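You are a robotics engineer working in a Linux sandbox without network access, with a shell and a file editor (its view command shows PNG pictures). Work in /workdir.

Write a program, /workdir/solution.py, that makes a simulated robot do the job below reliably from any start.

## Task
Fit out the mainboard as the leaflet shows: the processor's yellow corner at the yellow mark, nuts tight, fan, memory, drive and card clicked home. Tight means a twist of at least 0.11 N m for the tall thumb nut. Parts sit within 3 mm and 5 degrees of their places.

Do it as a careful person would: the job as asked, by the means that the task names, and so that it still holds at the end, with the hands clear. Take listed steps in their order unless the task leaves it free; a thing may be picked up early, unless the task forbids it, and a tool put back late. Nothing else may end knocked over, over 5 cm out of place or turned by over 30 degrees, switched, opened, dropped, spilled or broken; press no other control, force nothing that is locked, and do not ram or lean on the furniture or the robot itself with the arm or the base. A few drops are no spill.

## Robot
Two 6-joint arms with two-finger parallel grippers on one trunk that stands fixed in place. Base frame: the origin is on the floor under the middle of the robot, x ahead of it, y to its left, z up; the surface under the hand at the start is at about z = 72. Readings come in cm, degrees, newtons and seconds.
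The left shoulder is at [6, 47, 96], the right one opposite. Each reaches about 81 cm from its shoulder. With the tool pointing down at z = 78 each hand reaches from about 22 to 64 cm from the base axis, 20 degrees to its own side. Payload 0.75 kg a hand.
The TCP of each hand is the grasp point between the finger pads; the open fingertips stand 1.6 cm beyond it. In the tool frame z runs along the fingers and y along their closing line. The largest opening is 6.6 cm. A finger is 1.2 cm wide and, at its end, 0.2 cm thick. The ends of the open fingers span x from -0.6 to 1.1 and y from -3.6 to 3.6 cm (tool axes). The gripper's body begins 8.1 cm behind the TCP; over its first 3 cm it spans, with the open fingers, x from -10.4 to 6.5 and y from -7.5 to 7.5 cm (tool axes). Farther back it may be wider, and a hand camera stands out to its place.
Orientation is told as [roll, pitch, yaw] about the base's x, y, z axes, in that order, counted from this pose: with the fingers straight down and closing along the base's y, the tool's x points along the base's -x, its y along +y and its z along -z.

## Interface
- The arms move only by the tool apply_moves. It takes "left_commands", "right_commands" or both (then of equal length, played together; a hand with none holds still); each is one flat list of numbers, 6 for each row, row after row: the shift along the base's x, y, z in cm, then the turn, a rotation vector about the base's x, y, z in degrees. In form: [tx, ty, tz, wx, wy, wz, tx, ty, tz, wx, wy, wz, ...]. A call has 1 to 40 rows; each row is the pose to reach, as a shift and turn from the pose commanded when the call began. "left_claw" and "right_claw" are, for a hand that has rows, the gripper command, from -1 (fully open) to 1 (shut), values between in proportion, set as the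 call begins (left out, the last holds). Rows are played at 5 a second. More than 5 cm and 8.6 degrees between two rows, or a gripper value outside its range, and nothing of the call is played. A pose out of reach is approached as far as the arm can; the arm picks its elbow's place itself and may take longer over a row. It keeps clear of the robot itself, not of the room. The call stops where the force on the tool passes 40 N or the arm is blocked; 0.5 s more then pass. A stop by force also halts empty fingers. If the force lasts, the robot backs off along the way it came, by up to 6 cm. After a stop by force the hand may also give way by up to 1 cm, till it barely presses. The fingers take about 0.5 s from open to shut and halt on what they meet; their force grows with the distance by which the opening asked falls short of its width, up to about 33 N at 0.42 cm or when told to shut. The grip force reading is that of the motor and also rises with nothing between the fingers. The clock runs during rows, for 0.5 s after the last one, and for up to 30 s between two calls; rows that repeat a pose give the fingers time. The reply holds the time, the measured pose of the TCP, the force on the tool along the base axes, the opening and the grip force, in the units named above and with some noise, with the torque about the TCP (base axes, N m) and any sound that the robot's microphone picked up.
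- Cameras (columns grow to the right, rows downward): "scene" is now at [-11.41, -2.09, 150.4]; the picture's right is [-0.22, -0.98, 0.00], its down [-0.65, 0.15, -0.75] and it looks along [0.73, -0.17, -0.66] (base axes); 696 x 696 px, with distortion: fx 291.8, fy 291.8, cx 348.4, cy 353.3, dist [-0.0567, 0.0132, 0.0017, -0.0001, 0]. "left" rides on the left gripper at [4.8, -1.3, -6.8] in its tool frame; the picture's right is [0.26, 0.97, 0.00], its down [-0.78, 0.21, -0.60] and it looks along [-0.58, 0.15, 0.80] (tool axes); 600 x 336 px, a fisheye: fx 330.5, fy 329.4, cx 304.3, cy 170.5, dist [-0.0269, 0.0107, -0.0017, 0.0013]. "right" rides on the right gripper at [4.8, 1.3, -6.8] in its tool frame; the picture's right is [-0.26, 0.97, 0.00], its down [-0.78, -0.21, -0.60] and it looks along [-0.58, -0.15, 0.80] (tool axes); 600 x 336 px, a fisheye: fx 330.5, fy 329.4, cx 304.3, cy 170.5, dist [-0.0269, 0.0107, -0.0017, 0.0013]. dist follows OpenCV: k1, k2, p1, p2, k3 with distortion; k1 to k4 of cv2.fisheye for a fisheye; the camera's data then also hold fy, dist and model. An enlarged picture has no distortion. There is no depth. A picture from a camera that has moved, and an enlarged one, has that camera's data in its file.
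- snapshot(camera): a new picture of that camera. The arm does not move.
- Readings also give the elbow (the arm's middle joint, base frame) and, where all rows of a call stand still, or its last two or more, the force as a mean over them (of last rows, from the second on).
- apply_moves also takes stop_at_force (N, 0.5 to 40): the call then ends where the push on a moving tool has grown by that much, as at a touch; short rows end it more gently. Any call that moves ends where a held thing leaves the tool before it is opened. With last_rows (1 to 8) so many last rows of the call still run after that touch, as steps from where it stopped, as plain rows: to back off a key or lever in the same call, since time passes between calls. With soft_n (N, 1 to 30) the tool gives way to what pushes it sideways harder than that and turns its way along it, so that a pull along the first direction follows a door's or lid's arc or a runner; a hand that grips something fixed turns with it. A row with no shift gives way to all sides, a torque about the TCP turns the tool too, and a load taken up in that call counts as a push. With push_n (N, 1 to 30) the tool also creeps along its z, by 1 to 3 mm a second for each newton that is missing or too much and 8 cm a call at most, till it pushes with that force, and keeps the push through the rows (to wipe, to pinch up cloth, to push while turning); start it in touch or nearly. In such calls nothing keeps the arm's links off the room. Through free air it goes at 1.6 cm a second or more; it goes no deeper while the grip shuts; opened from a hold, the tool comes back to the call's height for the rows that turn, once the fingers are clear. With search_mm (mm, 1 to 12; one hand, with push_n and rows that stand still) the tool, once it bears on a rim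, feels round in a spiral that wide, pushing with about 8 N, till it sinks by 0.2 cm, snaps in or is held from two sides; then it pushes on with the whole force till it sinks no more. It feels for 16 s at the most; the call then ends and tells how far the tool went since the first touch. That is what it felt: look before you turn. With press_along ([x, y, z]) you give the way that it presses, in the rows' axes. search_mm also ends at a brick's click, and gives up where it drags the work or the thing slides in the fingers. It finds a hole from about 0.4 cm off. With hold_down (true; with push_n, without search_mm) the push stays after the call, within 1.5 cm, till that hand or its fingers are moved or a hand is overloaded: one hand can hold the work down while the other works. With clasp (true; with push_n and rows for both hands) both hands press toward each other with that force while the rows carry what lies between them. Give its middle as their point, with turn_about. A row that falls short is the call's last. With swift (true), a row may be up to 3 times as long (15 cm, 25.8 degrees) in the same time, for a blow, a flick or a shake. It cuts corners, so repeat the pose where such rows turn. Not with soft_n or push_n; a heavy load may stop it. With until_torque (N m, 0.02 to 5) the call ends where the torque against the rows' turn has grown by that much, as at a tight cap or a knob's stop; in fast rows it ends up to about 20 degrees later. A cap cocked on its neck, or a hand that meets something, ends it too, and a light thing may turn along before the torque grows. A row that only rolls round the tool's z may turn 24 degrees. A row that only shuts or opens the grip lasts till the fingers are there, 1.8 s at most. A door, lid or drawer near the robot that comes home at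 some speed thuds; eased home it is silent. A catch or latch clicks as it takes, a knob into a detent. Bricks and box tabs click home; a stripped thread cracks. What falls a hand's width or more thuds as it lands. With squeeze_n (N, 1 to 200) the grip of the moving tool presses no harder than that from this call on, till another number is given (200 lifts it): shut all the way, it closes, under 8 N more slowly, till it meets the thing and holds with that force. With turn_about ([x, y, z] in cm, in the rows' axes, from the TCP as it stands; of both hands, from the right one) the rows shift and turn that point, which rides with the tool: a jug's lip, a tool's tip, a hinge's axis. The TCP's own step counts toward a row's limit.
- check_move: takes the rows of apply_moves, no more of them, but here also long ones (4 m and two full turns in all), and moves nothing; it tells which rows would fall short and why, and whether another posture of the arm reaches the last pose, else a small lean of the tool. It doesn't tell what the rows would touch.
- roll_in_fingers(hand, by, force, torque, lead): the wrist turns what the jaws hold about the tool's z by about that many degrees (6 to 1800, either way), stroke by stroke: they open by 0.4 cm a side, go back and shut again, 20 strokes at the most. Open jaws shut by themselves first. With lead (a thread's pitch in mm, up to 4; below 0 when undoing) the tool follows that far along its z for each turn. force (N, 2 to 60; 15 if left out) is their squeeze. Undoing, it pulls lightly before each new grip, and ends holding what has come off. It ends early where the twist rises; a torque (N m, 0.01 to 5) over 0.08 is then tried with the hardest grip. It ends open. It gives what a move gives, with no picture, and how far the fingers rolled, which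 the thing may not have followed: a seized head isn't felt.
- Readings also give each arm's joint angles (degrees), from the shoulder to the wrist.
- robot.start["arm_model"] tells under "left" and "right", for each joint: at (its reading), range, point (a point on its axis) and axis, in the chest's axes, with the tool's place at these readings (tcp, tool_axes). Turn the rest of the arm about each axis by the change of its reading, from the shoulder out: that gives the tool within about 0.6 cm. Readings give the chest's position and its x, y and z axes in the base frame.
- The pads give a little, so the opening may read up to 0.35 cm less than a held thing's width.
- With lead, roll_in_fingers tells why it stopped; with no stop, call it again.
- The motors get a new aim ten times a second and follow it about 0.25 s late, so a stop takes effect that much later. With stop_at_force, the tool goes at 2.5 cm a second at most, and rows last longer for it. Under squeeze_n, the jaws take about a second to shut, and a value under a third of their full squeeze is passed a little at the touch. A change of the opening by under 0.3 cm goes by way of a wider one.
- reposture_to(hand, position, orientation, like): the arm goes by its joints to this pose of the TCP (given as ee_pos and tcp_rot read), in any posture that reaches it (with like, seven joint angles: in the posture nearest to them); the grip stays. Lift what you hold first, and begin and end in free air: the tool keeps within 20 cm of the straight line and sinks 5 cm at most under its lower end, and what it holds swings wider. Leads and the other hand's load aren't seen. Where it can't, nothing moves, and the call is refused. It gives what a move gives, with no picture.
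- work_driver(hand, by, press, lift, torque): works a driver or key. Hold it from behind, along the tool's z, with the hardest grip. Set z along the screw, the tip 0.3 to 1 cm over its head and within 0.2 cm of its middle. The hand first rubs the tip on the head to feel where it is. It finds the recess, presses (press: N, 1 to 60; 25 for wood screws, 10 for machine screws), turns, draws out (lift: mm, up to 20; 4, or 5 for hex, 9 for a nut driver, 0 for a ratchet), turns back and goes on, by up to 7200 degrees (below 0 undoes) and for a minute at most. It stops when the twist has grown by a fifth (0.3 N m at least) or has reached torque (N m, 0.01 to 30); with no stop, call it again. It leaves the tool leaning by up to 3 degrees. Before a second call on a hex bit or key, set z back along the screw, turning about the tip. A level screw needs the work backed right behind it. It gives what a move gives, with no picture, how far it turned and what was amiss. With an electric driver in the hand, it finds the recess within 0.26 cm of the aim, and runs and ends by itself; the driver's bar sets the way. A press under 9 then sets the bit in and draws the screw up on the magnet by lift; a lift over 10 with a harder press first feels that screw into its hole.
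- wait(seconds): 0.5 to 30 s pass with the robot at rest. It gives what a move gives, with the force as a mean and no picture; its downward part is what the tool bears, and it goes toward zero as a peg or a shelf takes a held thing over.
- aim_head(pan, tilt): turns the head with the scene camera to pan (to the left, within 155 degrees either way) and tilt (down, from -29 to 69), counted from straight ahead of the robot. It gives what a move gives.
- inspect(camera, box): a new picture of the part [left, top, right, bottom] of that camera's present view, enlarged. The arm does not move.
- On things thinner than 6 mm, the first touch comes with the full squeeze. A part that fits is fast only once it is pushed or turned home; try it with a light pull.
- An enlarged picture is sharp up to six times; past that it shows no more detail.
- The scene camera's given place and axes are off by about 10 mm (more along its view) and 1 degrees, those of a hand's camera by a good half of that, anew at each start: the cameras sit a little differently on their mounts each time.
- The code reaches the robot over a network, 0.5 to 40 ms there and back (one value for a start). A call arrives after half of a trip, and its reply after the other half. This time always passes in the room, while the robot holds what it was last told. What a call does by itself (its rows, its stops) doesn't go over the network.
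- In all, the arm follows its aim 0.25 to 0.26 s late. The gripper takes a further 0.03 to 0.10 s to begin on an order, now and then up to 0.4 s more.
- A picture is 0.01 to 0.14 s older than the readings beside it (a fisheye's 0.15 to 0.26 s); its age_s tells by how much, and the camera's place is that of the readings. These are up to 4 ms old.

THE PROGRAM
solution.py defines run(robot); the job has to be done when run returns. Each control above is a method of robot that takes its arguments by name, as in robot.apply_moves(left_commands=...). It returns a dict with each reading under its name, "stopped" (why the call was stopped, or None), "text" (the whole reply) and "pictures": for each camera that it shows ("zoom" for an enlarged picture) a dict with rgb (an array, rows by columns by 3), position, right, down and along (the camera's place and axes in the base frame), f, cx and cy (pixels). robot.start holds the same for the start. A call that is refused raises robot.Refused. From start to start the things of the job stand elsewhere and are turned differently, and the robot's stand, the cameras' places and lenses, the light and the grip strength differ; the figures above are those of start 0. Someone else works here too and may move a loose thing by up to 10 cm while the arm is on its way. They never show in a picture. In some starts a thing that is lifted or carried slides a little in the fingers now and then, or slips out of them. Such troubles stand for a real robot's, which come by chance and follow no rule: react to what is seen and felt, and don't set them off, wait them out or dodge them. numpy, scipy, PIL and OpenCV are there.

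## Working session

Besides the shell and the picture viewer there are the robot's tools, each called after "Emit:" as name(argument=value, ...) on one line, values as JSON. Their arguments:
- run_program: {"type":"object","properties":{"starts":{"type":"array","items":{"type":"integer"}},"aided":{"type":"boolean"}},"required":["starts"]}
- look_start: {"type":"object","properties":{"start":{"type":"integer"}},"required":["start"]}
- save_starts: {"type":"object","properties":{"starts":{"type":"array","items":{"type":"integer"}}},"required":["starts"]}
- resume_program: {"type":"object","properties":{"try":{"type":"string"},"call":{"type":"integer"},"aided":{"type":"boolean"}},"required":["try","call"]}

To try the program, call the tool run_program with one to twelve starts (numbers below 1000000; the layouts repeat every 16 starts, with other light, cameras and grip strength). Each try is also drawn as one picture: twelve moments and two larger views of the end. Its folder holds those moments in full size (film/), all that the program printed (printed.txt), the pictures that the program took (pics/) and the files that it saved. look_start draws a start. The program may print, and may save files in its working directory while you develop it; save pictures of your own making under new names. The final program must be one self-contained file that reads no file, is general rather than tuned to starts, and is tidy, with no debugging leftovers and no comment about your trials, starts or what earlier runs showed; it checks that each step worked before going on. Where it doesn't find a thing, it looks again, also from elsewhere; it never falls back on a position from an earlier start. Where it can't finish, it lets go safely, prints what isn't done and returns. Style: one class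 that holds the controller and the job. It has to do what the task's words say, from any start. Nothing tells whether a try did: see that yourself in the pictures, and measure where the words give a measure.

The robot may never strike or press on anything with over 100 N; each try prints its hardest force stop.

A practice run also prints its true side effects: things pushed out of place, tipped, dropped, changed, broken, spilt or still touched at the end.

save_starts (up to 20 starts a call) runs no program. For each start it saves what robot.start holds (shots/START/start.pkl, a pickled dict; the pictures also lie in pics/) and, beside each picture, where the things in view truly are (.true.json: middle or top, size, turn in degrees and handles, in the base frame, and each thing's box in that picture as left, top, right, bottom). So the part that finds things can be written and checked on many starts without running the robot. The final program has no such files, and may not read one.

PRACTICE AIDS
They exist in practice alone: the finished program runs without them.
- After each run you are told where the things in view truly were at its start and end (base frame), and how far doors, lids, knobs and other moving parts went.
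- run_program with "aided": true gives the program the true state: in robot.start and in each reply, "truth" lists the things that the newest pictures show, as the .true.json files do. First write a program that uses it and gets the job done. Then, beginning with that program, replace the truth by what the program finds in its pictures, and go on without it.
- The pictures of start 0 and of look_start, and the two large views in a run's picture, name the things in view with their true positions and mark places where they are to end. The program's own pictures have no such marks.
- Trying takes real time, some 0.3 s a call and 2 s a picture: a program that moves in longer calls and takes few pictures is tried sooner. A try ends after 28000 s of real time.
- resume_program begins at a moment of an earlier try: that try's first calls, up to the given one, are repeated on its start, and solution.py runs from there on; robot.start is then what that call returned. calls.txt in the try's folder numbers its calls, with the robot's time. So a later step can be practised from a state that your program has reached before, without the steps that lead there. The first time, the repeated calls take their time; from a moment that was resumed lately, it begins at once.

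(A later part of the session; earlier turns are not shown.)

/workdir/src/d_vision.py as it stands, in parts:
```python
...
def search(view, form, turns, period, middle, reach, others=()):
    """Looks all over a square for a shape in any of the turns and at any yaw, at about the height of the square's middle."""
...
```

```bash
cd /workdir; cat src/a_geo.py src/b_solids.py src/c_models.py
```

```text
from types import SimpleNamespace as Record

import cv2
import numpy as np
from scipy.spatial import ConvexHull
from scipy.spatial.transform import Rotation

# ---------------------------------------------------------------- poses (4 x 4, cm)

X, Y, Z = np.eye(3)
DEG = np.pi / 180


def pose(at=(0, 0, 0), turn=(0, 0, 0)):
    """A pose from a place and a rotation, given as a matrix or as a rotation vector in degrees."""
    turn = np.array(turn, float)
    T = np.eye(4)
    T[:3, :3] = turn if turn.ndim == 2 else Rotation.from_rotvec(turn, degrees=True).as_matrix()
    T[:3, 3] = at
    return T


def offset(step):
    return pose(step[:3], step[3:])


def inv(T):
    return np.linalg.inv(T)


def unit(v):
    return v / (np.linalg.norm(v, axis=-1, keepdims=True) + 1e-12)


def place(T, points):
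    return np.asarray(points, float) @ T[:3, :3].T + T[:3, 3]


def nudge(T, step):
    """T shifted by step[:3] and turned about its own origin by step[3:] (degrees), in the outer axes."""
    moved = pose(turn=step[3:]) @ T
    moved[..., :3, 3] = T[..., :3, 3] + step[:3]
    return moved


def step_to(goal, T):
    """The step that nudges T to goal."""
    turn = Rotation.from_matrix(goal[:3, :3] @ T[:3, :3].T).as_rotvec(degrees=True)
    return np.r_[goal[:3, 3] - T[:3, 3], turn]


def shifted(T, by):
    return pose(by) @ T


def spread(shift, turn):
    """The covariance of a step, from standard deviations in cm and degrees."""
    return np.diag(np.r_[np.broadcast_to(shift, 3), np.broadcast_to(turn, 3)].astype(float) ** 2)


def cross_matrix(v):
    return np.cross(np.asarray(v)[..., None, :], -np.eye(3))


def lever(offset):
    """Turns a step about one point into the same motion as a step about a point offset from it."""
    return np.block([[np.eye(3), -DEG * cross_matrix(offset)], [np.zeros((3, 3)), np.eye(3)]])


def spread_about(pivot, T, axes, shift, turn):
    """The covariance of steps of T when it may shift along the axes of another pose, and turn about them at a pivot."""
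    carry = lever(T[:3, 3] - pivot) @ np.kron(np.eye(2), axes[:3, :3])
    return carry @ spread(shift, turn) @ carry.T

# ---------------------------------------------------------------- shapes made of convex solids

FACES = 26


def box(x, y, z, colour):
    """A box between the given limits; a single number stands for plus and minus that."""
    x, y, z = [(-v, v) if np.isscalar(v) else v for v in (x, y, z)]
    return np.array([[a, b, c] for a in x for b in y for c in z], float), colour


def prism(outline, z, colour):
    return np.array([[a, b, c] for a, b in outline for c in z], float), colour


def disc(radius, z, colour, sides=FACES - 2):
    angles = np.arange(sides) * 2 * np.pi / sides
    return prism(radius * np.c_[np.cos(angles), np.sin(angles)], z, colour)


def moved(solids, at=(0, 0, 0), turn=(0, 0, 0)):
    T = pose(at, turn)
    return [(place(T, corners), colour) for corners, colour in solids]


def copies(solids, places):
    return [s for at in places for s in moved(solids, (*at, 0))]


def shape(solids, spacing=0.05):
    """Prepares solids for ray casting (face planes) and for fitting (points along their edges)."""
    planes, edges, first = [], [], 0
    for corners, _ in solids:
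        hull = ConvexHull(corners)
        faces = hull.equations[np.unique(hull.equations.round(5), axis=0, return_index=True)[1]]
        planes.append(np.r_[faces, np.repeat(faces[:1], FACES - len(faces), 0)])
        for f, others in enumerate(hull.neighbors):
            for k, g in enumerate(others):
                a, b = hull.equations[[f, g], :3]
                if g > f and a @ b < 0.9999:
                    edges.append([*(first + np.delete(hull.simplices[f], k)), *a, *b])
        first += len(corners)
    corners, edges = np.concatenate([c for c, _ in solids]), np.array(edges)
    ends = edges[:, :2].astype(int)
    run = corners[ends[:, 1]] - corners[ends[:, 0]]
    length = np.linalg.norm(run, axis=1)
    count = np.maximum(length / spacing, 1).astype(int) * (length > 0.03)
    edge = np.repeat(np.arange(len(edges)), count)
    part = (np.arange(len(edge)) - (np.cumsum(count) - count)[edge] + 0.5) / count[edge]
    low, high = (np.array([pick(c, 0) for c, _ in solids]) for pick in (np.min, np.max))
    centre = (low.min(0) + high.max(0)) / 2
    radius = np.linalg.norm(corners - centre, axis=1).max()
    return Record(planes=np.array(planes), colours=np.array([c for _, c in solids], float), low=low, high=high,
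                  centre=centre, radius=radius, grain=max(radius / 14, 0.25),
                  solids=[c for c, _ in solids], corners=corners, points=corners[ends[edge, 0]] + part[:, None] * run[edge],
                  ends=ends[edge], part=part,  #DEV
                  along=unit(run)[edge], weight=(length / np.maximum(count, 1))[edge],
                  normals=edges[edge, 2:].reshape(-1, 2, 3))


def cast(form, eye, rays):
    """Where rays from eye first meet a shape: the multiple of each ray, the solid and the face's normal."""
    rays32 = np.where(np.abs(rays) < 1e-9, 1e-9, rays).astype(np.float32)
    near, far = np.zeros((len(rays), len(form.low)), np.float32), np.float32(np.inf)
    for k in range(3):
        a, b = ((side[:, k] - eye[k]).astype(np.float32) / rays32[:, k, None] for side in (form.low, form.high))
        near, far = np.maximum(near, np.minimum(a, b)), np.minimum(far, np.maximum(a, b))
    ray, solid = np.nonzero(near <= far + 1e-5)
    slope = np.einsum('pfk,pk->pf', form.planes[solid, :, :3], rays[ray])
    slope[np.abs(slope) < 1e-12] = 1e-12
    reach = -(form.planes[..., :3] @ eye + form.planes[..., 3])[solid] / slope
    entry = np.where(slope < 0, reach, -np.inf)
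    face, depth = entry.argmax(1), entry.max(1)
    hit = np.flatnonzero((depth > 0) & (depth <= np.where(slope > 0, reach, np.inf).min(1)))
    hit = hit[np.argsort(-depth[hit])]
    out = Record(depth=np.full(len(rays), np.inf), solid=np.full(len(rays), -1), normal=np.zeros((len(rays), 3)))
    out.depth[ray[hit]], out.solid[ray[hit]] = depth[hit], solid[hit]
    out.normal[ray[hit]] = form.planes[solid[hit], face[hit], :3]
    return out


def distance(form, T, points, wide=1.0):
    """How near the points come to the boxes round a shape's solids; level distances count `wide` times less."""
    points = place(inv(T), points)
    scale = np.where(np.abs(T[2, :3]) > 0.7, 1, 1 / wide)
    points = points[(np.maximum(form.low.min(0) - points, points - form.high.max(0)) * scale).max(1) < 3]
    out = np.maximum(form.low - points[:, None], points[:, None] - form.high) * scale
    return np.min(np.linalg.norm(out.clip(0), axis=2) + out.max(2).clip(None, 0), initial=3)


def apart(form, T, points):
    """The least by which the points lie outside a shape's solids."""
    return (form.planes[..., :3] @ place(inv(T), points).T + form.planes[..., 3:]).max(1).min()


def skin(form):
    """Points on the box round a shape, about a centimetre apart along its edges."""
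    low, high = form.low.min(0), form.high.max(0)
    grid = np.stack(np.meshgrid(*(np.linspace(a, b, int(b - a) + 2) for a, b in zip(low, high))), -1).reshape(-1, 3)
    return grid[((grid == low) | (grid == high)).sum(1) > 1]


def height_map(things):
    """The heights of things (shape, pose) over the table, in cells of a millimetre."""
    heights = np.zeros((1200, 600), np.float32)
    for corners in sorted((place(T, c) for form, T in things for c in form.solids), key=lambda c: c[:, 2].max()):
        outline = cv2.convexHull((corners[:, :2] * 10 + (300, 600)).round().astype(np.int32))
        cv2.fillConvexPoly(heights, outline, float(corners[:, 2].max()))
    return heights


def height_at(heights, points):
    cells = (points[..., :2] * 10 + (300, 600)).round().astype(int)
    return heights[cells[..., 1].clip(0, 1199), cells[..., 0].clip(0, 599)]


def lower_along(form, T, ray, heights):
    """T moved along a ray to the nearest place where the shape rests on the heights."""
    corners = place(T, form.corners)
    low, high = corners.min(0), corners.max(0)
    eye = (low + high) / 2 - 500 * Z
    rays = np.stack(np.meshgrid(*(np.arange(a, b, 0.15) for a, b in zip(low[:2], high[:2])), low[2]), -1).reshape(-1, 3) - eye
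    depth = cast(form, place(inv(T), eye), rays @ T[:3, :3]).depth
    under = eye + (rays * depth.clip(0, 9)[:, None])[np.isfinite(depth)]
    moves = np.arange(low[2] - 12, low[2] + 0.3, 0.03)[:, None] * ray / -ray[2]
    points = under + moves[:, None]
    free = np.percentile(points[..., 2] - height_at(heights, points), 1, axis=1) > 0
    return shifted(T, min(moves[:-1][free[:-1] & ~free[1:]], key=np.linalg.norm, default=np.zeros(3)))

# ---------------------------------------------------------------- the kit (cm; colours are RGB and 1 if matt, 0 if shiny)

GREEN, BLUE, BLACK, GREY = (35, 100, 65, 1), (85, 115, 150, 1), (35, 35, 35, 1), (85, 85, 85, 1)
WHITE, YELLOW, RED, METAL = (215, 212, 205, 1), (230, 175, 25, 1), (150, 35, 35, 1), (170, 170, 170, 0)
BRASS, NAVY, ORANGE, AZURE = (185, 160, 55, 1), (25, 55, 150, 1), (225, 145, 30, 1), (45, 115, 205, 1)
SCARLET, SLATE, ALLOY = (190, 50, 25, 1), (62, 62, 72, 1), (175, 175, 178, 1)

TABLE, KIT_TOP, BOARD_TOP = 72, 1.2, 3.2
SOCKET, STUDS, CARD_SLOT, DRIVE_PORT = (2.6, 1.4), (3, 3.9), (-6.8, 3), (-8, -6)
MEMORY_SLOTS = (1.6, -6.8), (1.6, -9.2)
PEDESTAL, DRIVE_HOLDER, CARD_HOLDER = (-3.3, 19), (-7.8, -35), (4.25, -24.55)
STICK_HOLDERS = (-10.3, -23.5), (-5.3, -23.5)
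CUPS = [(-10.8, 20 + 4.2 * k) for k in range(4)]
HOLDERS = np.array([*CUPS, *STICK_HOLDERS, DRIVE_HOLDER, CARD_HOLDER])
REGIONS = [np.array([-3, y, KIT_TOP]) for y in (0, 29, -29)]
TIP, OPEN = np.array([.36, 0, 1.5]), 6.6


def slot(half_length, half_width, height, lip, groove, colour):
    """A connector along x: two walls whose inner sides slope down to a groove."""
    wall = [(groove, 0), (half_width, 0), (half_width, height), (lip, height), (groove, height - 1.5 * (lip - groove))]
    wall = moved([prism(wall, (-half_length, half_length), colour)], turn=np.c_[Y, Z, X])
    ends = copies([box(0.08, groove, (0, height - 0.05), colour)], [(k * (half_length - 0.08), 0) for k in (1, -1)])
    return wall + moved(wall, turn=180 * Z) + ends


def corner_guides(outer, inner, start, z, colour):
    """Four angle pieces round a square."""
    pair = [box((start, outer), (inner, outer), z, colour), box((inner, outer), (start, inner), z, colour)]
    return [s for k in range(4) for s in moved(pair, turn=90 * k * Z)]


def square(x, y):
    return [(a * x, b * y) for a in (1, -1) for b in (1, -1)]


def mainboard():
    """The mainboard on its tray; the origin is on the table under its middle."""
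    stud = [disc(.355, (0, .96), METAL, 6), disc(.19, (.96, 2.2), METAL)]
    socket = [box(2.2, 2.2, (0, .41), BLACK), *corner_guides(2.2, 1.91, 1, (.41, .68), BLACK)]
    parts = moved(socket + copies(stud, square(*STUDS)), (*SOCKET, 0))
    parts += copies(slot(7, .41, .73, .21, .1, WHITE), MEMORY_SLOTS)
    parts += moved(slot(4.6, .41, .77, .23, .1, NAVY), (*CARD_SLOT, 0), 90 * Z)
    parts += moved(slot(1.09, .54, .76, .35, .22, SCARLET), (*DRIVE_PORT, 0), 90 * Z)
    parts += [prism([(-.65, 4.65), (.56, 4.65), (-.65, 3.44)], (0, .02), YELLOW)]
    parts += moved([disc(1.1, (0, .33), BLACK), disc(1, (.33, .41), METAL)], (-4, 5, 0))
    parts += [box((-4.9, -2.9), (-2.7, .3), (0, .7), METAL), box((.5, 5.5), (-11.3, -10.5), (0, 1), BLACK)]
    for x, y, half in ((-5, 9, .45), (-7.8, 9.8, .35), (-4, -4.5, .4), (-8.2, -3.6, .3), (-7, -9.5, .5)):
        parts += moved([box(half, half, (0, .1), BLACK)], (x, y, 0))
    parts += copies([box(.39, .39, (0, .58), GREY)], [(8.4, -1.9 + 1.25 * k) for k in range(7)])
    parts += copies([disc(.3, (0, .79), (*BLACK[:3], 0))], [(-.8 + 1.3 * k, 7.9) for k in range(7)])
    parts += copies([disc(.29, (0, .12), METAL)], square(8.9, 10.8))
    for x, height in (((-2.4, -.4), 2.8), ((.5, 2.7), 1.4), ((3.3, 5.3), 2.6), ((5.9, 7.7), 2.8)):
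        parts += [box(x, (9.2, 11.4), (0, height), METAL)]
    return [box(10.25, 12.25, (KIT_TOP, 1.9), GREY), box(9.55, 11.45, (BOARD_TOP - .16, BOARD_TOP), GREEN),
            *moved(parts, BOARD_TOP * Z)]


def kit_board():
    """The blue board with its holders, in the mainboard's frame."""
    holders = copies([disc(.89, (0, 1.2), BLACK)], CUPS) + copies([box(1.16, 1.16, (0, 1), BLACK)], [PEDESTAL])
    holders += copies([box(.9, 7.55, (0, .66), BLACK)], STICK_HOLDERS)
    holders += copies([box(.73, 1.66, (0, .66), BLACK)], [DRIVE_HOLDER])
    holders += copies([box(.92, 5.15, (0, .66), BLACK), box((-1.73, -.52), (-5.8, 4.2), (0, 1.15), BLACK)], [CARD_HOLDER])
    return [box((-14.3, 10.7), 39, (KIT_TOP - .01, KIT_TOP), BLUE), *moved(holders, KIT_TOP * Z)]


def processor():
    return [box(1.872, 1.872, (0, .17), (25, 80, 45, 1)), box(1.605, 1.605, (.17, .46), WHITE),
            prism([(-1.555, 1.555), (-.59, 1.555), (-1.555, .59)], (.46, .47), YELLOW)]


def heatsink():
    plate, fins = .45, 2.42
    return [box(3.7, 4.7, (0, plate), (*ALLOY[:3], 0)), box(2.82, 2.82, (plate, fins), (105, 105, 105, 0)),
            *copies([disc(.29, (plate - .01, plate + .003), (*GREY[:3], 0))], square(*STUDS)),
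            *corner_guides(2.82, 2.56, 1.75, (fins, 2.9), BLACK)]


def nut():
    return [disc(.45, (0, 2.5), (115, 100, 35, 1)), disc(.8, (2.5, 3.71), (140, 122, 45, 1)), disc(.71, (3.71, 3.8), BRASS),
            disc(.24, (3.79, 3.803), BLACK)]


def fan():
    frame = square(2.5, 2.28) + square(2.28, 2.5)
    return [prism(frame, (0, 1.5), WHITE), disc(2.36, (1.49, 1.502), (130, 128, 125, 0)),
            disc(.8, (1.49, 1.504), AZURE), *copies([disc(.2, (1.49, 1.503), BLACK)], square(2, 2))]


def stick():
    """A memory stick along x, its label at -x."""
    rib = [box(.195, .365, (2.93, 3.625), (45, 40, 42, 1))]
    return [box(6.65, .08, (0, .78), BLACK), box(6.57, .35, (.78, 3.61), RED), box((-6.16, -3.78), .365, (2.04, 3.625), WHITE),
            *copies(rib, [(-1.98 + .797 * k, 0) for k in range(11)])]


def drive():
    """The drive, its label toward -x."""
    return [box(.2, .9, (0, .78), BLACK), box(.4, 1.3, (.78, 3.6), AZURE), box(.41, 1.09, (1.27, 3.13), WHITE)]


def card():
    """The graphics card: the origin is under the middle of its contacts, the bracket at +y, the fan toward -x."""
    rotor = [disc(2, (0, .01), (25, 25, 25, 0)), disc(.675, (0, .02), (130, 140, 155, 0))]
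    return [box(.08, (-7.08, 7.9), (.65, 6.15), (42, 46, 42, 1)), box(.08, 4.25, (0, .65), (120, 95, 35, 0)),
            box((-1.46, -.08), (-6.6, 5.1), (1.27, 5.92), SLATE), box((-1.215, -.4), (-5.74, 4.12), (5.92, 5.93), ORANGE),
            box((-1.57, .18), (7.9, 8), (.4, 7), METAL), box((-.73, -.08), (6.68, 7.9), (2.79, 4), METAL),
            *moved(rotor, (-1.46, -1.19, 3.5), -90 * Y)]


def fingers(gap):
    """Both fingers, in the tool's frame."""
    tip = [(x, y, 1.5) for x in (-.14, .86) for y in (0, .17)]
    wedge = np.array(tip + [(x, y, -4) for x in (-2.15, 1.94) for y in (.57, 2.66)])
    root = box((-2.3, 1.93), (.61, 2.72), (-8.1, -4), BLACK)[0]
    bulge = place(pose((1.64, 0, -5), -90 * X), disc(1.09, (.61, 2.72), BLACK, 12)[0])
    return [((corners + gap / 2 * Y) * [1, side, 1], BLACK) for side in (1, -1) for corners in (wedge, root, bulge)]


def gripper(gap):
    """The fingers, and the body behind them with its camera and its motor."""
    return fingers(gap) + [box(3.3, 7.5, (-12, -8.1), BLACK), box((3.3, 6.6), 2.7, (-9.5, -6.3), BLACK),
                           box((-10.6, -3.3), 2.5, (-15, -8.3), BLACK), box(4, 4, (-23, -12), BLACK)]


def surroundings():
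    """The table, the bulk of the kit and the mainboard, and the leaflet and whatever else stands behind them."""
    return [box(90, 90, (-9, 0), WHITE), box((-14.3, 10.7), 39, (0, KIT_TOP), BLUE), box(9.55, 11.45, (0, BOARD_TOP), GREEN),
            box((16, 60), 90, (0, 9), WHITE), box((19, 60), 90, (9, 40), WHITE)]


def gripper_points(gap):
    """Points on the outside of a gripper, for collision checks."""
    finger = [(x + k * dx, gap / 2 + y + k * dy, 1.55 - k) for k in (0, .4, .8, 1.3, 2, 3, 4.2, 5.5)
              for x, dx in ((-.2, -.37), (.36, 0), (.92, .2)) for y, dy in ((0, .1), (.2, .45))]
    finger += [(x, gap / 2 + y, z) for x in (-2.3, 2.8) for y in (.6, 2.7) for z in (-5, -8)]
    body = [(x, y, z) for x in (-3.3, 0, 3.3) for y in np.linspace(-7.5, 7.5, 7) for z in (-8.1, -12)]
    body += [(x, y, z) for x in (4, 6.6) for y in (-2.7, 0, 2.7) for z in (-6.3, -9.5)]
    body += [(x, y, z) for x in (-6, -8.2, -10.6) for y in (-2.5, 0, 2.5) for z in (-8.3, -15)]
    body += [(x, y, -23) for x, y in square(4, 4)]
    return np.r_[finger, np.array(finger) * [1, -1, 1], body]
```

```bash
cd /workdir; cat src/d_vision.py
```

```text
# ---------------------------------------------------------------- fitting shapes to pictures


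def view_of(picture):
    """A picture with its lens and its camera's pose as the robot gives it."""
    u, _, v = np.linalg.svd(np.c_[picture['right'], picture['down'], picture['along']])
    return Record(rgb=np.asarray(picture['rgb'], np.float32), pose=pose(picture['position'], u @ v),
                  f=np.array([picture['f'], picture.get('fy', picture['f'])]),
                  centre=np.array([picture['cx'], picture['cy']]), blurred={},
                  model=picture.get('model'), dist=picture.get('dist'), gain=np.ones(3), jaws=None)


def project(view, points):
    seen = (points - view.pose[:3, 3]) @ view.pose[:3, :3]
    flat = seen[..., :2] / np.maximum(seen[..., 2:], 1e-3)
    r2 = np.minimum((flat ** 2).sum(-1, keepdims=True), 1e4) + 1e-12
    if view.model == 'fisheye':
        angle = np.arctan(np.sqrt(r2))
        flat = flat * angle * np.polyval([*view.dist[::-1], 1], angle ** 2) / np.sqrt(r2)
    elif view.model:
        k1, k2, p1, p2, k3 = view.dist
        flat = flat * (np.polyval([k3, k2, k1, 1], r2) + 2 * (flat @ [p2, p1])[..., None]) + r2 * [p2, p1]
    return view.centre + view.f * flat


def in_picture(view, pixels, margin=3):
    return ((pixels > margin) & (pixels < np.array(view.rgb.shape[1::-1]) - 1 - margin)).all(-1)


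def frame(view, points):
    """A square box in the picture round the given points, as far as it has room."""
    pixels, size = project(view, np.asarray(points, float)), np.array(view.rgb.shape[1::-1])
    low, high = pixels.min(0).clip(0, size), pixels.max(0).clip(0, size)
    half = np.minimum(max((high - low).max(), size[0] / 12) / 2, size / 2)
    middle = ((low + high) / 2).clip(half, size - half)
    return [int(v) for v in (*(middle - half), *(middle + half))]


def colours_at(view, pixels, blur=0.6):
    if blur not in view.blurred:
        view.blurred[blur] = cv2.GaussianBlur(view.rgb, (0, 0), blur)
    rows = pixels.reshape(len(pixels), -1, 2).astype(np.float32)
    found = cv2.remap(view.blurred[blur], rows, None, cv2.INTER_LINEAR, borderMode=cv2.BORDER_REPLICATE)
    return found.reshape(*pixels.shape[:-1], 3)


def look_along(view, things, rays):
    """The nearest of the things (shape, pose) on each ray: its number, depth, normal and shaded colour."""
    out = Record(thing=np.full(len(rays), -1), depth=np.full(len(rays), np.inf),
                 normal=np.zeros((len(rays), 3)), colour=np.zeros((len(rays), 4)))
    for k, (form, T) in enumerate(things):
        hit = cast(form, place(inv(T), view.pose[:3, 3]), rays @ T[:3, :3])
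        nearer = hit.depth < out.depth
        out.thing[nearer], out.depth[nearer] = k, hit.depth[nearer]
        out.normal[nearer], out.colour[nearer] = hit.normal[nearer] @ T[:3, :3].T, form.colours[hit.solid[nearer]]
    out.colour[:, :3] *= 0.65 + 0.35 * out.normal[:, 2:].clip(0, 1)
    return out


def outline(view, form, T, others=(), side=1.2, count=700):
    """Points on the edges that a shape at T shows, with the colours to expect `side` pixels to either side."""
    eye = view.pose[:3, 3]
    facing = np.einsum('nfk,nk->nf', form.normals, place(inv(T), eye) - form.points) > 0
    sharp = (form.normals[:, 0] * form.normals[:, 1]).sum(1) < 0.9
    index = np.flatnonzero((facing[:, 0] != facing[:, 1]) | (facing[:, 0] & sharp))
    points, along = place(T, form.points[index]), form.along[index] @ T[:3, :3].T
    pixels = project(view, points)
    run = (project(view, points + 0.01 * along) - pixels) / 0.01
    length = np.cumsum(np.linalg.norm(run, axis=1) * form.weight[index] * in_picture(view, pixels))
    gap = max(2.0, length[-1] / (2.5 * count))
    keep = np.flatnonzero(np.diff(length // gap, prepend=0))
    index, points, along, pixels, run = (a[keep] for a in (index, points, along, pixels, run))
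    across, rays = unit(run[:, ::-1] * [1, -1]), points - eye
    aside = unit(np.cross(rays, along)) * 0.01
    aside *= side / ((project(view, points + aside) - pixels) * across).sum(1, keepdims=True)
    met = look_along(view, [(form, T), *others], np.r_[rays, rays + aside, rays - aside])
    thing, depth = met.thing.reshape(3, -1), met.depth.reshape(3, -1)
    normal, colour = met.normal.reshape(3, -1, 3), met.colour.reshape(3, -1, 4)
    slack = 1 - 0.04 / np.linalg.norm(rays, axis=1)
    differ = (np.abs(colour[1] - colour[2]).sum(1) > 1) | ((normal[1] * normal[2]).sum(1) < 0.8)
    covered = ((thing[1:] > 0) & (depth[1:] < 1 - 12 * (1 - slack))).any(0)
    ok = (depth[0] > slack) & (differ | (thing[1] != thing[2])) & ~covered
    contrast = (colour[1, :, :3] - colour[2, :, :3]) * view.gain
    known = (colour[1:, :, 3] > 0).all(0) & (np.linalg.norm(contrast, axis=1) > 45)
    return Record(index=index[ok], points=points[ok], pixels=pixels[ok], across=across[ok], gap=gap,
                  contrast=(unit(contrast) * known[:, None])[ok], own=(thing[1:] == 0)[:, ok], colour=colour[1:, ok])


def sensitivity(view, edges, centre):
    """How the edge points move in the picture (2 x 6 each) as their shape is nudged about centre."""
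    slopes = np.stack([project(view, edges.points + 0.01 * axis) - edges.pixels for axis in (X, Y, Z)], -1) / 0.01
    return np.concatenate([slopes, -DEG * slopes @ cross_matrix(edges.points - centre)], -1)


def leverage(slopes):
    """Weights for edge points that favour the few which alone pin down some way of moving."""
    own = np.sqrt(np.einsum('nj,jk,nk->n', slopes, inv(slopes.T @ slopes + len(slopes) * 0.02 * np.eye(6)), slopes))
    return own / own.sum()


def strength(change, contrast):
    """The size of a change of colour, counting only the expected direction where there is one."""
    size = np.sqrt((change ** 2).sum(-1))
    return np.where(contrast.any(-1), (change * contrast).sum(-1).clip(0), 0.8 * size)


def edge_marks(view, edges, reach):
    """For each edge point, the offsets and weights of the best few picture edges along its normal."""
    offsets = np.arange(-reach - 1.5, reach + 1.6, 0.5)
    line = edges.pixels[:, None] + offsets[:, None] * edges.across[:, None]
    along = edges.across[:, None, ::-1] * [1, -1]
    profile = sum(colours_at(view, line + k * along) for k in (-1.5, 0, 1.5)) / 3
    rise = strength(profile[:, 2:] - profile[:, :-2], edges.contrast[:, None])
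    before, peak, after = rise[:, :-2], rise[:, 1:-1], rise[:, 2:]
    weight = peak / (peak + 2.5 + 0.04 * profile[:, 2:-2].mean(-1)) * ((peak >= before) & (peak > after))
    where = offsets[2:-2] + 0.25 * ((after - before) / np.maximum(2 * peak - before - after, 1e-6)).clip(-1, 1)
    best = np.argsort(-weight, 1)[:, :4]
    return np.take_along_axis(where, best, 1), np.take_along_axis(weight, best, 1) ** 2


def share_out(where, weight, width):
    """Shares each edge point among its marks: how far it is trusted, and the offset it asks for."""
    like = weight * np.exp(-0.5 * (where / width) ** 2)
    total = like.sum(1) + 1e-12
    return total / (total + 0.12), (like * where).sum(1) / total


def refine(view, form, T, prior, cov, others=(), reaches=(6, 3, 2)):
    """Draws a shape from T onto the picture's edges, held by a prior pose with covariance cov."""
    stiff = inv(cov)
    for reach in reaches:
        edges = outline(view, form, T, others)
        if len(edges.index) < 12:
            return Record(pose=T, cov=cov, support=0.0, count=0, seen=0.0, score=0.0)
        where, weight = edge_marks(view, edges, reach)
        slopes = np.einsum('nk,nkj->nj', edges.across, sensitivity(view, edges, T[:3, 3]))
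        off, step = step_to(T, prior), np.zeros(6)
        worth = min(edges.gap / 6, 1.0)
        for width in np.geomspace(reach / 2, max(reach / 5, 0.6), 7):
            trust, ask = share_out(where - (slopes @ step)[:, None], weight, width)
            info = (slopes.T * trust) @ slopes * worth / width ** 2
            step += np.linalg.solve(info + stiff, slopes.T @ (trust * ask) * worth / width ** 2 - stiff @ (off + step))
        T = nudge(T, step)
    agree = (weight * np.exp(-0.5 * ((where - (slopes @ step)[:, None]) / 0.7) ** 2)).max(1)
    agree = agree / (agree + 0.12) * 1.12
    strain = (off + step) @ stiff @ (off + step)
    return Record(pose=T, cov=inv(info / 4 + stiff), info=info / 4, support=agree.mean(), count=len(agree),
                  seen=agree.sum() * edges.gap, score=agree @ leverage(slopes @ np.linalg.cholesky(cov)) - 0.002 * strain)


def match(view, edges, pixels, side):
    """How well each edge point fits when put at each row of pixels, judged at a blur of about `side` pixels."""
    a, b = (colours_at(view, pixels + k * side * edges.across, 0.6 * side) for k in (1, -1))
    rise = strength(a - b, edges.contrast.astype(np.float32))
    return rise / (rise + 8 + 0.08 * (a + b).mean(-1))


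def fit(view, form, prior, cov, others=(), tries=3):
    """Finds a shape near its prior pose, searching as widely as the covariance asks."""
    edges = outline(view, form, prior, others, count=150)
    if len(edges.index) < 12:
        return refine(view, form, prior, prior, cov, others)
    root = np.linalg.cholesky(cov)
    doubt = np.sqrt(((sensitivity(view, edges, prior[:3, 3]) @ root) ** 2).sum((1, 2)).mean())
    starts = [prior]
    if doubt > 2.5:
        side = round(float(np.clip(doubt / 5, 1.5, 5)), 1)
        edges = outline(view, form, prior, others, side, 200)
        slopes = sensitivity(view, edges, prior[:3, 3]) @ root
        random, weights = np.random.default_rng(0), leverage(np.einsum('nk,nkj->nj', edges.across, slopes) / side)
        draws, scale = random.normal(size=(2500, 6)) * 1.3, 1.3 * side / doubt
        for _ in range(4):
            pixels = edges.pixels + np.tensordot(draws, slopes, (1, 2))
            value = match(view, edges, pixels, side) @ weights - 0.001 * (draws ** 2).sum(1)
            leaders = []
            for _ in range(10):
                leaders.append(value.argmax())
                value[np.abs(pixels[:, ::8] - pixels[leaders[-1], ::8]).mean((1, 2)) < 0.8 * side] = -1
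            best = draws[leaders]
            draws = np.r_[best, np.repeat(best, 60, 0) + random.normal(size=(600, 6)) * scale]
            scale *= 0.7
        starts += [nudge(prior, root @ draw) for draw in best[:tries]]
    best = max((refine(view, form, T, prior, cov, others, (5, 3)) for T in starts), key=lambda found: found.score)
    return refine(view, form, best.pose, prior, cov, others, (2,))



def likeness(seen, colour):
    """How well seen colours suit a surface's colour, with room for shade and gloss."""
    seen, shiny, colour = seen + 20, 1 - colour[..., 3], colour[..., :3] + 20
    hue = ((unit(seen) - unit(colour)) ** 2).sum(-1) / 0.13 ** 2
    shade = np.log(seen.sum(-1) / colour.sum(-1)) / (0.4 + 0.3 * shiny)
    return np.exp(-0.5 * (hue + shade ** 2))


def balance(view, things, others):
    """Finds the picture's colour cast from the matt surfaces of things that are known to be in it."""
    rays = np.stack(np.meshgrid(*[np.linspace(-1, 1, 30)] * 2, 1), -1).reshape(-1, 3) * [*(view.centre / view.f), 1]
    rays = rays @ view.pose[:3, :3].T
    met, pixels = look_along(view, [*things, *others], rays), project(view, view.pose[:3, 3] + rays)
    matt = (met.thing >= 0) & (met.thing < len(things)) & (met.colour[:, 3] > 0) & in_picture(view, pixels)
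    if matt.sum() > 80:
        view.gain = np.median(colours_at(view, pixels[matt]) / met.colour[matt, :3], 0)


def pattern(view, form, T, side, others=(), count=40):
    """What a shape at T looks like from afar: spots on it with their colours, and pairs of spots across its rim."""
    eye, corners = view.pose[:3, 3], place(T, form.corners)
    centre = (corners.min(0) + corners.max(0)) / 2
    right = unit(np.cross(view.pose[:3, 1], centre - eye))
    steps = np.linspace(-1, 1, 48) * (np.linalg.norm(corners - centre, axis=1).max() + 2 * side)
    rays = (centre - eye + steps[:, None] * right + steps[:, None, None] * unit(np.cross(centre - eye, right))).reshape(-1, 3)
    met, random = look_along(view, [(form, T), *others], rays), np.random.default_rng(0)
    own, cell = (met.thing == 0) & in_picture(view, project(view, eye + rays)), steps[1] - steps[0]
    layers = (np.c_[own, met.colour, met.depth.clip(0, 9)] * own[:, None]).reshape(48, 48, -1)
    layers = cv2.GaussianBlur(layers, (0, 0), 0.6 * side / cell)
    cover, slope = layers[..., 0].ravel(), np.reshape(np.gradient(layers[..., 0]), (2, -1)).T
    mean = layers.reshape(len(rays), -1)[:, 1:] / cover.clip(1e-9)[:, None]
    inner = np.flatnonzero(own & (cover > 0.85 * cover.max()))
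    rim = np.flatnonzero(own & (np.linalg.norm(slope, axis=1) > 0.7 * np.abs(slope).max()))
    if min(len(inner), len(rim)) < 8:
        return None
    rarity = np.linalg.norm(mean[inner, :3] - np.median(mean[inner, :3], 0), axis=1) + 25
    inner, rim = random.choice(inner, count, p=rarity / rarity.sum()), random.choice(rim, count)
    inward = unit(slope[rim]) @ [unit(rays[48] - rays[0]), right]
    points = eye + rays * mean[:, 4:]
    return Record(points=np.r_[points[inner], points[rim] + inward * (side - cell / 2), points[rim] - inward * (side + cell / 2)],
                  colour=mean[inner, :4].astype('f'), blur=round(0.6 * side * view.f[0] / np.linalg.norm(centre - eye), 1))


def resemblance(view, look, pixels):
    """How well a pattern fits when its spots are put at each row of pixels."""
    inner, within, without = np.split(colours_at(view, pixels, look.blur) / view.gain.astype('f'), 3, 1)
    rise = np.sqrt(((within - without) ** 2).sum(-1))
    rim = (rise / (rise + 10 + 0.1 * (within + without).mean(-1))).mean(1)
    a, b = (np.log(c + 20) - np.log(c + 20).mean(-2, keepdims=True) for c in (inner, look.colour[:, :3]))
    agree = ((a * b).mean((1, 2)) + 0.01) / np.sqrt(((a ** 2).mean((1, 2)) + 0.01) * ((b ** 2).mean() + 0.01))
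    return likeness(inner, look.colour).mean(1) * rim * (0.3 + 0.7 * agree.clip(0)) * in_picture(view, pixels).mean(1)


def painted(view, things):
    """A copy of a view with the given things painted over."""
    view = Record(**vars(view) | dict(rgb=view.rgb.copy(), blurred={}))
    for corners in (place(T, corners) for form, T in things for corners in form.solids):
        hull = cv2.convexHull(project(view, corners).clip(-9999, 9999).round().astype(np.int32))
        cv2.fillConvexPoly(view.rgb, hull, (view.gain * BLUE[:3]).tolist())
    return view


def judge(view, form, guess, narrow, wide, others):
    """Fits a shape near a guess, within the narrow covariance unless the wide one does much better, and scores its looks."""
    finds = [fit(view, form, guess, cov, others) for cov in (narrow, wide)]
    for found in finds:
        look = pattern(view, form, found.pose, form.grain / 2, others, 150)
        found.fit, found.score = found.score, found.support * resemblance(view, look, project(view, look.points)[None])[0] if look else 0
    finds[0].rival = finds[1].rival = [(round(float(f.support), 2), round(float(f.score), 2)) for f in finds]  #DEV
    return finds[int(finds[1].fit > 1.08 * finds[0].fit)]


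def search(view, form, turns, period, middle, reach, others=()):
    """Looks all over a square for a shape in any of the turns and at any yaw, at about the height of the square's middle."""
    centre, radius, cell = form.centre, form.radius, form.grain
    steps = np.arange(-reach, reach, 1.3 * cell)
    spots = middle + np.stack(np.meshgrid(steps, steps, 0), -1).reshape(-1, 3)
    spots = spots[in_picture(view, project(view, spots))]
    pixels = project(view, spots)
    slopes = np.stack([project(view, spots + axis) - pixels for axis in (X, Y, Z)], 1)
    poses, values, bare = [], [], painted(view, others)
    for turn in turns if len(spots) else []:
        for yaw in np.linspace(0, period, int(period * DEG * radius / cell / 2.2) + 1, endpoint=False):
            T = pose(turn=yaw * Z) @ pose(turn=turn)
            T[:3, 3] = -(place(T, centre) * [1, 1, 0] + place(T, form.corners).min(0) * Z)
            look = pattern(view, form, shifted(T, middle), cell)
            if look:
                poses.append(T)
                values.append(resemblance(bare, look, (pixels[:, None] + (look.points - middle) @ slopes).astype('f')))
    values, best = np.array(values), Record(score=0)
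        if best.score > (0.28 if tried < 4 else 0.22) or values.max(initial=0) < 0.2:
            break
        t, s = np.unravel_index(values.argmax(), values.shape)
        alike = np.array([np.linalg.norm(step_to(T, poses[t])[3:]) < 25 for T in poses])
        values[np.ix_(alike, np.linalg.norm(spots - spots[s], axis=1) < 0.4 * radius)] = 0
        level, tilted = (spread(1.5 * cell, (tilt, tilt, 5)) for tilt in (0.3, 9))
        best = max(best, judge(view, form, shifted(poses[t], spots[s]), level, tilted, others), key=lambda found: found.score)
        best.tried = getattr(best, 'tried', tried)  #DEV
    return best
```

```bash
cd /workdir; ls runs | tail -12; grep -ho "heard[^']*'" runs/04*/log.txt runs/03*/log.txt | sort | uniq -c; for r in runs/043*; do echo $r; grep -E "checkpoint|MISHAP" $r/log.txt | awk '{printf "%s %s %s %s %s| ", $1,$2,$4,$5,$6}'; echo; done; cat dev/resume.py; cat dev/t51.py
```

```text
036_start3
037_start3
038_start3
039_start3
040_start33
041_start34
042_start43
043_start32
043_start45
043_start47
043_start49
044_start47
      2 heard: pop'
     13 heard: snap'
runs/043_start32
[20 48s] processor  | [37 84s] lined  | [44 100s] the processor doesn't| [54 117s] lined  | [61 133s] the processor doesn't| [69 146s] lined  | [76 160s] the processor doesn't| [101 210s] lined  | [108 218s] heatsink  | [121 248s] lined  | [140 289s] lined  | [147 298s] nut  | [160 325s] lined  | [167 333s] screw  | [314 582s] nut  | [327 605s] lined  | [334 613s] screw  | [388 730s] nut  | [401 756s] lined  | [421 805s] lined  | [428 814s] screw  | [479 931s] nut  | [492 957s] lined  | [512 1004s] lined  | [519 1012s] screw  | [568 1128s] fan  | [582 1165s] lined  | [602 1212s] lined  | [608 1219s] stick  | [622 1253s] lined  | [630 1266s] stick  | [643 1293s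] lined  | [648 1298s] drive  | [661 1323s] lined  | [667 1331s] card  | [675 1346s] stopped in row| [682 1352s] no hand can| [688 1361s] no hand can| [694 1364s] no hand can| [700 1367s] no hand can| 
runs/043_start45
[20 51s] processor  | [37 83s] lined  | [44 91s] heatsink  | [58 126s] lined  | [65 134s] nut  | [78 161s] lined  | [80 163s] the fingers lost| [104 210s] out of reach| [118 232s] lined  | [119 235s] the fingers lost| 
runs/043_start47
[20 55s] processor  | [33 82s] lined  | [40 90s] heatsink  | [57 127s] lined  | [64 136s] nut  | [77 164s] lined  | [84 172s] screw  | [151 323s] the fingers slid| [199 411s] the hand was| [211 431s] the fingers slid| [231 471s] the fingers slid| [245 497s] the hand was| [262 529s] nut  | [283 573s] lined  | [286 576s] the nut doesn't| [294 589s] lined  | [301 597s] screw  | [333 684s] the hand was| [348 709s] the hand was| [359 730s] the fingers slid| [427 844s] nut  | [441 879s] lined  | [448 887s] screw  | [475 954s] the fingers slid| [486 976s] the fingers slid| [500 1006s] the fingers slid| [511 1028s] the fingers slid| [516 1038s] the nut is| [524 1057s] screw  | [535 1080s] the fingers slid| [554 1117s] the hand was| [589 1195s] the fingers slid| [623 1255s] nut  | [623 1255s] no hand can| [629 1264s] no hand can| [635 1271s] no hand can| [641 1278s] no hand can| [647 1285s] no hand can| 
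runs/043_start49
[20 56s] processor  | [33 88s] lined  | [50 113s] lined  | [68 154s] stopped in row| [90 198s] lined  | [97 206s] heatsink  | [116 252s] lined  | [123 261s] nut  | [143 305s] lined  | [150 313s] screw  | [357 642s] nut  | [366 663s] stopped in row| [385 697s] lined  | [407 750s] lined  | [414 759s] screw  | [477 894s] nut  | [494 928s] lined  | [501 936s] screw  | [531 1013s] the fingers slid| [547 1043s] the hand was| [562 1074s] the hand was| [633 1193s] nut  | [646 1228s] the nut isn't| [666 1270s] lined  | [669 1272s] the nut doesn't| [680 1291s] lined  | [687 1299s] screw  | [768 1474s] the fingers slid| [809 1549s] fan  | [831 1603s] lined  | [837 1611s] stick  | [853 1646s] lined  | [858 1652s] stick  | [873 1683s] lined  | [877 1691s] the stick doesn't| [885 1703s] lined  | [889 1711s] the stick doesn't| 
exec(open('/workdir/dev/harness.py').read())
def run(robot):
    R=Proxy(robot); f=restore(R,'RUN',CALL); f.prepare=lambda: None
    PRE
    f.run(); R.say('wall', time.strftime('%X'))
    pickle.dump(R.log,open('log.pkl','wb'))
exec(open('/workdir/dev/fake.py').read().split("if __name__")[0])
os.makedirs('/tmp/fake',exist_ok=True); os.chdir('/tmp/fake')
f=aided_start(Proxy(Fake(15))); f.say=lambda *a:None
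P=pickle.load(open(f'/workdir/dev/found_15.pkl','rb'))
for t,p in zip(f.things,P): t.pose=p; print(t.kind.name,p[:3,3].round(2),p[:3,2].round(2))
t=[t for t in f.things if t.kind.name=='nut' and t.pose[2,2]<.5][0]
print(place(t.pose,t.form.corners).min(0))
for h in f.hands:
    w=f.ways(h,t,t.pose); print(h.side,[(g.pitch,round(c,1)) for g,c in zip(t.kind.grasps,w.cost) if np.isfinite(c)])
    tools=(t.pose@t.kind.turns)@np.array([g.pose for g in t.kind.grasps])[:,None]; c=f.grasp_cost(h,tools)
    print([(g.pitch,round(r.min(),1),round(f.clearance(place(shifted(T[r.argmin()],.4*Z),gripper_points(2.8)),t),2)) for g,r,T in zip(t.kind.grasps,c,tools) if np.isfinite(r.min())])
```

```bash
cd /workdir; grep -v "    follow" runs/043_start45/log.txt | sed -n '/checkpoint nut/,$p' | cut -c1-220 | head -70
```

```text
[65 134s] checkpoint nut
[65 134s] PLAN nut left 2.2 pitch -20 0 skew 0.0 True False
[67 140s] sight nut False [(0.82, 0.41), (0.83, 0.41)] 233 [ 0.05 -0.04 -0.14 -0.51 -0.21 -0.03]
[69 143s] sight nut False [(0.7, 0.36), (0.7, 0.36)] 410 [-0.08 -0.    0.14  0.6   0.31 -0.11]
[70 145s] at grasp [-0.07 -0.   -0.05  0.25  0.08  0.08]
[71 146s] gap 1.48 33.2
[73 149s] sight nut False [(0.23, 0.03), (0.77, 0.5)] 367 [ 0.02 -0.12 -1.01 -2.43 -0.33 -0.1 ]
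[75 155s] learn 0.81 1740 [ 0.04  0.08  0.02 -0.24  0.04 -0.07]
[75 155s] sight nut True [(0.73, 0.19), (0.73, 0.19)] 369 [-0.02  0.03 -0.    0.29  0.12  0.21]
[77 158s] learn 0.78 1898 [-0.05 -0.07  0.02  0.08  0.17 -0.01]
[77 158s] sight nut True [(0.69, 0.17), (0.69, 0.17)] 367 [ 0.    0.01  0.01 -0.05 -0.09  0.08]
[78 161s] settled [-0.03  0.07 -0.15  0.09  0.16 -0.1 ]
[78 161s] checkpoint lined
[79 162s] apply_moves ['stopped in row 7 (left hand): the held thing left the tool; the commanded pose is now the measured one']
[80 163s] took over [ 0.03 -0.02  0.01 -0.09  0.02  0.1 ]
[80 163s] MISHAP the fingers lost their hold
[81 164s] took over [-0.02 -0.02 -0.   -0.    0.1   0.  ]
[83 166s] took over [ 0.   -0.02 -0.01 -0.    0.01  0.  ]
[87 170s] check nut 0.5
[87 170s] check nut 0.5
[87 170s] check nut 0.5
[87 170s] check fan 0.02
[87 170s] check stick 0.33
[87 170s] check stick 0.34
[87 170s] check drive 0.4
[87 170s] check card 0.31
[87 170s] search nut [-3.   0.   1.2] 1 0.36
[87 170s] found [7.45 5.5  3.21] [-0.13 -0.15  1.65]
[87 170s] search fan [-3.  29.   1.2] 1 0.34
[87 170s] found [ 7.25 23.72  1.21] [ 0.07 -0.18  0.42]
[87 170s] PLAN nut left 2.2 pitch -20 0 skew 0.0 True False
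[89 181s] sight nut False [(0.85, 0.49), (0.85, 0.49)] 234 [ 0.02  0.03 -0.16 -0.48 -0.18 -0.03]
[91 183s] sight nut False [(0.77, 0.46), (0.78, 0.47)] 408 [ 0.01 -0.09  0.2   0.52  0.14 -0.29]
[92 186s] at grasp [-0.16  0.03 -0.11  0.    0.23 -0.01]
[93 187s] gap 1.5 33.3
[95 189s] sight nut False [(0.7, 0.35), (0.7, 0.35)] 376 [-0.08  0.04  0.03  0.07  1.15 -0.35]
[97 196s] learn 0.72 1418 [ 0.04  0.06 -0.08 -0.3  -0.3  -0.27]
[97 196s] sight nut True [(0.54, 0.16), (0.63, 0.21)] 364 [-0.4   0.3   0.07  4.88  6.75 -0.25]
[102 206s] learn 0.65 1149 [-0.06  0.04  0.03  0.17  0.35  0.02]
[102 206s] sight nut True [(0.36, 0.05), (0.48, 0.1)] 330 [-0.43  0.45 -0.22 13.43 14.87  0.91]
[103 209s] apply_moves ["left hand out of reach, approached as far as the arm can: row 6 (row 6: the arm can't take that pose from this posture; short by 0.3 cm and 1.0 degrees)"]
[104 210s] took over [ 0.05 -0.04  0.01 -1.3  -0.08  1.8 ]
[104 210s] MISHAP out of reach
[105 210s] took over [ 0.02  0.01 -0.02 -0.3  -0.01  0.1 ]
[107 214s] took over [ 0.   -0.02 -0.01 -0.    0.01  0.  ]
[109 216s] sight nut False [(0.6, 0.15), (0.71, 0.17)] 355 [-0.68  0.61  0.37  2.57  1.56 -0.16]
[114 224s] sight nut False [(0.34, 0.03), (0.4, 0.04)] 278 [-0.87  0.99  0.55  5.89  4.85 -0.14]
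[118 232s] settled [-0.26  0.23 -0.67  0.9   0.74 -0.12]
[118 232s] checkpoint lined
[119 235s] MISHAP the fingers lost their hold
[120 235s] took over [-0.03  0.02 -0.02 -0.1   0.08  0.2 ]
[123 239s] took over [ 0.   -0.05 -0.03 -0.    0.03  0.  ]
[127 247s] check nut 0.38
[127 247s] check nut 0.52
[127 247s] check nut 0.52
[127 247s] check fan 0.35
[127 247s] check stick 0.34
[127 247s] check stick 0.36
[127 247s] check drive 0.4
[127 247s] check card 0.32
[127 247s] search nut [-3.   0.   1.2] 1 0.0
[127 247s] search nut [-3.   0.   1.2] 1 0.0
[127 247s] search nut [-3.   0.   1.2] 8 0.0
[127 247s] search nut [-3.  29.   1.2] 1 0.0
[127 247s] search nut [-3.  29.   1.2] 1 0.0
[127 247s] search nut [-3.  29.   1.2] 8 0.0
[127 247s] search nut [ -3.  -29.    1.2] 1 0.0
[127 247s] search nut [ -3.  -29.    1.2] 1 0.0
[127 247s] search nut [ -3.  -29.    1.2] 8 0.0
[128 247s] search nut [5.98 4.94 1.2 ] 1 0.0
```

```bash
cd /workdir; python - <<'P'
import glob,re,numpy as np
for ex in '01':
    L=[]
    for f in glob.glob('runs/04[0-3]*/log.txt'):
        for l in open(f):
            m=re.search(r'follow (\d) (\d+) miss \[([^\]]*)\]',l)
            if m and m[1]==ex:
                v=np.array(m[3].split(),float); L.append((np.linalg.norm(v),f[5:16],l.split(']')[0],v))
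    L.sort(key=lambda a:-a[0]); print(ex,len(L),np.percentile([a[0] for a in L],[50,90,99]).round(2))
    for a in L[:14]: print('  ',round(a[0],2),*a[1:])
P
grep -v "    follow" runs/043_start32/log.txt | sed -n '/checkpoint card/,$p' | cut -c1-220 | head -50
```

```text
0 258 [0.22 0.53 1.34]
   3.08 043_start45 [129 311s [-0.3   0.33 -3.05]
   2.43 043_start45 [131 343s [-0.38  0.37 -2.37]
   1.36 043_start45 [96 196s [ 0.41 -0.33  1.25]
   1.33 043_start47 [539 1091s [-0.17  0.13 -1.31]
   1.01 043_start45 [108 216s [ 0.17 -0.26  0.96]
   0.94 043_start47 [251 509s [ 0.06 -0.2   0.92]
   0.85 042_start43 [83 253s [-0.24  0.46 -0.67]
   0.8 043_start47 [558 1124s [ 0.13 -0.27  0.74]
   0.77 043_start47 [249 506s [-0.14 -0.23  0.72]
   0.71 043_start49 [662 1264s [-0.35 -0.2  -0.58]
   0.67 043_start47 [541 1094s [-0.22  0.19 -0.6 ]
   0.66 043_start49 [643 1225s [ 0.29 -0.44  0.4 ]
   0.66 043_start45 [9 28s [-0.1   0.01 -0.65]
   0.64 043_start45 [133 370s [-0.2   0.11 -0.6 ]
1 659 [0.17 0.44 1.18]
   3.03 043_start45 [122 239s [-1.09  0.43 -2.79]
   2.54 043_start45 [106 213s [-0.45  0.34 -2.48]
   2.52 043_start45 [101 206s [ 0.69 -0.71  2.32]
   2.52 043_start45 [100 204s [ 0.56 -0.6   2.38]
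   2.49 043_start45 [98 199s [ 0.48 -0.53  2.39]
   2.49 043_start45 [99 202s [ 0.5  -0.54  2.38]
   1.3 043_start45 [110 218s [ 0.35 -0.52  1.14]
   1.09 043_start49 [671 1277s [-0.1   0.2  -1.07]
   0.99 043_start47 [544 1099s [-0.3   0.22 -0.92]
   0.98 043_start47 [288 580s [-0.1   0.12 -0.97]
   0.92 043_start47 [282 571s [-0.23  0.1  -0.88]
   0.91 043_start45 [111 220s [ 0.22 -0.39  0.79]
   0.88 042_start43 [52 185s [ 0.28 -0.33  0.77]
   0.88 043_start49 [110 242s [-0.24  0.17 -0.83]
[667 1331s] checkpoint card
[667 1331s] PLAN card right 0.4 pitch 0 0 skew 0.0 True False
[669 1336s] sight card False [(0.92, 0.35), (0.92, 0.3)] 663 [-0.2   0.02 -0.07  1.32  0.82 -1.03]
[671 1338s] sight card False [(0.91, 0.27), (0.92, 0.3)] 915 [ 0.13 -0.17 -0.08 -1.   -1.02  0.11]
[672 1342s] at grasp [-0.1   0.05  0.01  0.1  -0.05  0.2 ]
[673 1343s] gap 1.51 33.1
[674 1345s] apply_moves ['stopped in row 9 (right hand): the held thing left the tool; the commanded pose is now the measured one']
[675 1346s] took over [-0.    0.01 -0.05 -0.    0.23  0.  ]
[675 1346s] MISHAP stopped in row 9 (right hand): the held thing left the tool; the commanded pose is now the measured one
[676 1347s] took over [ 0.1 -0.3 -0.  -0.1  0.   0. ]
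[677 1347s] took over [-0.    0.02 -0.05 -0.    0.03  0.  ]
[682 1352s] search card [ -3.  -29.    1.2] 1 0.09
[682 1352s] search card [ -3.  -29.    1.2] 2 0.25
[682 1352s] found [  3.45 -24.45   2.79] [  1.54 -90.55   0.49]
[682 1352s] PLAN card left inf pitch -30 0 skew 0.0 True False
[682 1352s] MISHAP no hand can get at the card
[683 1359s] took over [ 0.07 -0.22  0.05 -0.13 -0.01  0.  ]
[684 1360s] took over [-0.01 -0.08 -0.   -0.01  0.08  0.  ]
[688 1361s] check card 0.24
[688 1361s] PLAN card left inf pitch -30 0 skew 0.0 True False
[688 1361s] MISHAP no hand can get at the card
[689 1362s] took over [ 0.02 -0.27  0.05 -0.08 -0.06  0.  ]
[690 1363s] took over [-0.01 -0.11  0.01 -0.01  0.12 -0.1 ]
[694 1364s] check card 0.24
[694 1364s] PLAN card left inf pitch -30 0 skew 0.0 True False
[694 1364s] MISHAP no hand can get at the card
[695 1365s] took over [-0.01 -0.31  0.06 -0.02 -0.11  0.  ]
[696 1366s] took over [-0.07 -0.13  0.02  0.02  0.04  0.  ]
[700 1367s] check card 0.25
[700 1367s] PLAN card left inf pitch -30 0 skew 0.0 True False
[700 1367s] MISHAP no hand can get at the card
[700 1367s] Traceback (most recent call last):
  File "fitter", line 922, in install
  File "fitter", line 910, in advance
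RuntimeError: no hand can get at the card

During handling of the above exception, another exception occurred:

Traceback (most recent call last):
  File "fitter", line 966, in run
  File "fitter", line 949, in fit_out
  File "fitter", line 929, in install
AssertionError

[704 1370s] wall 07:05:35
```

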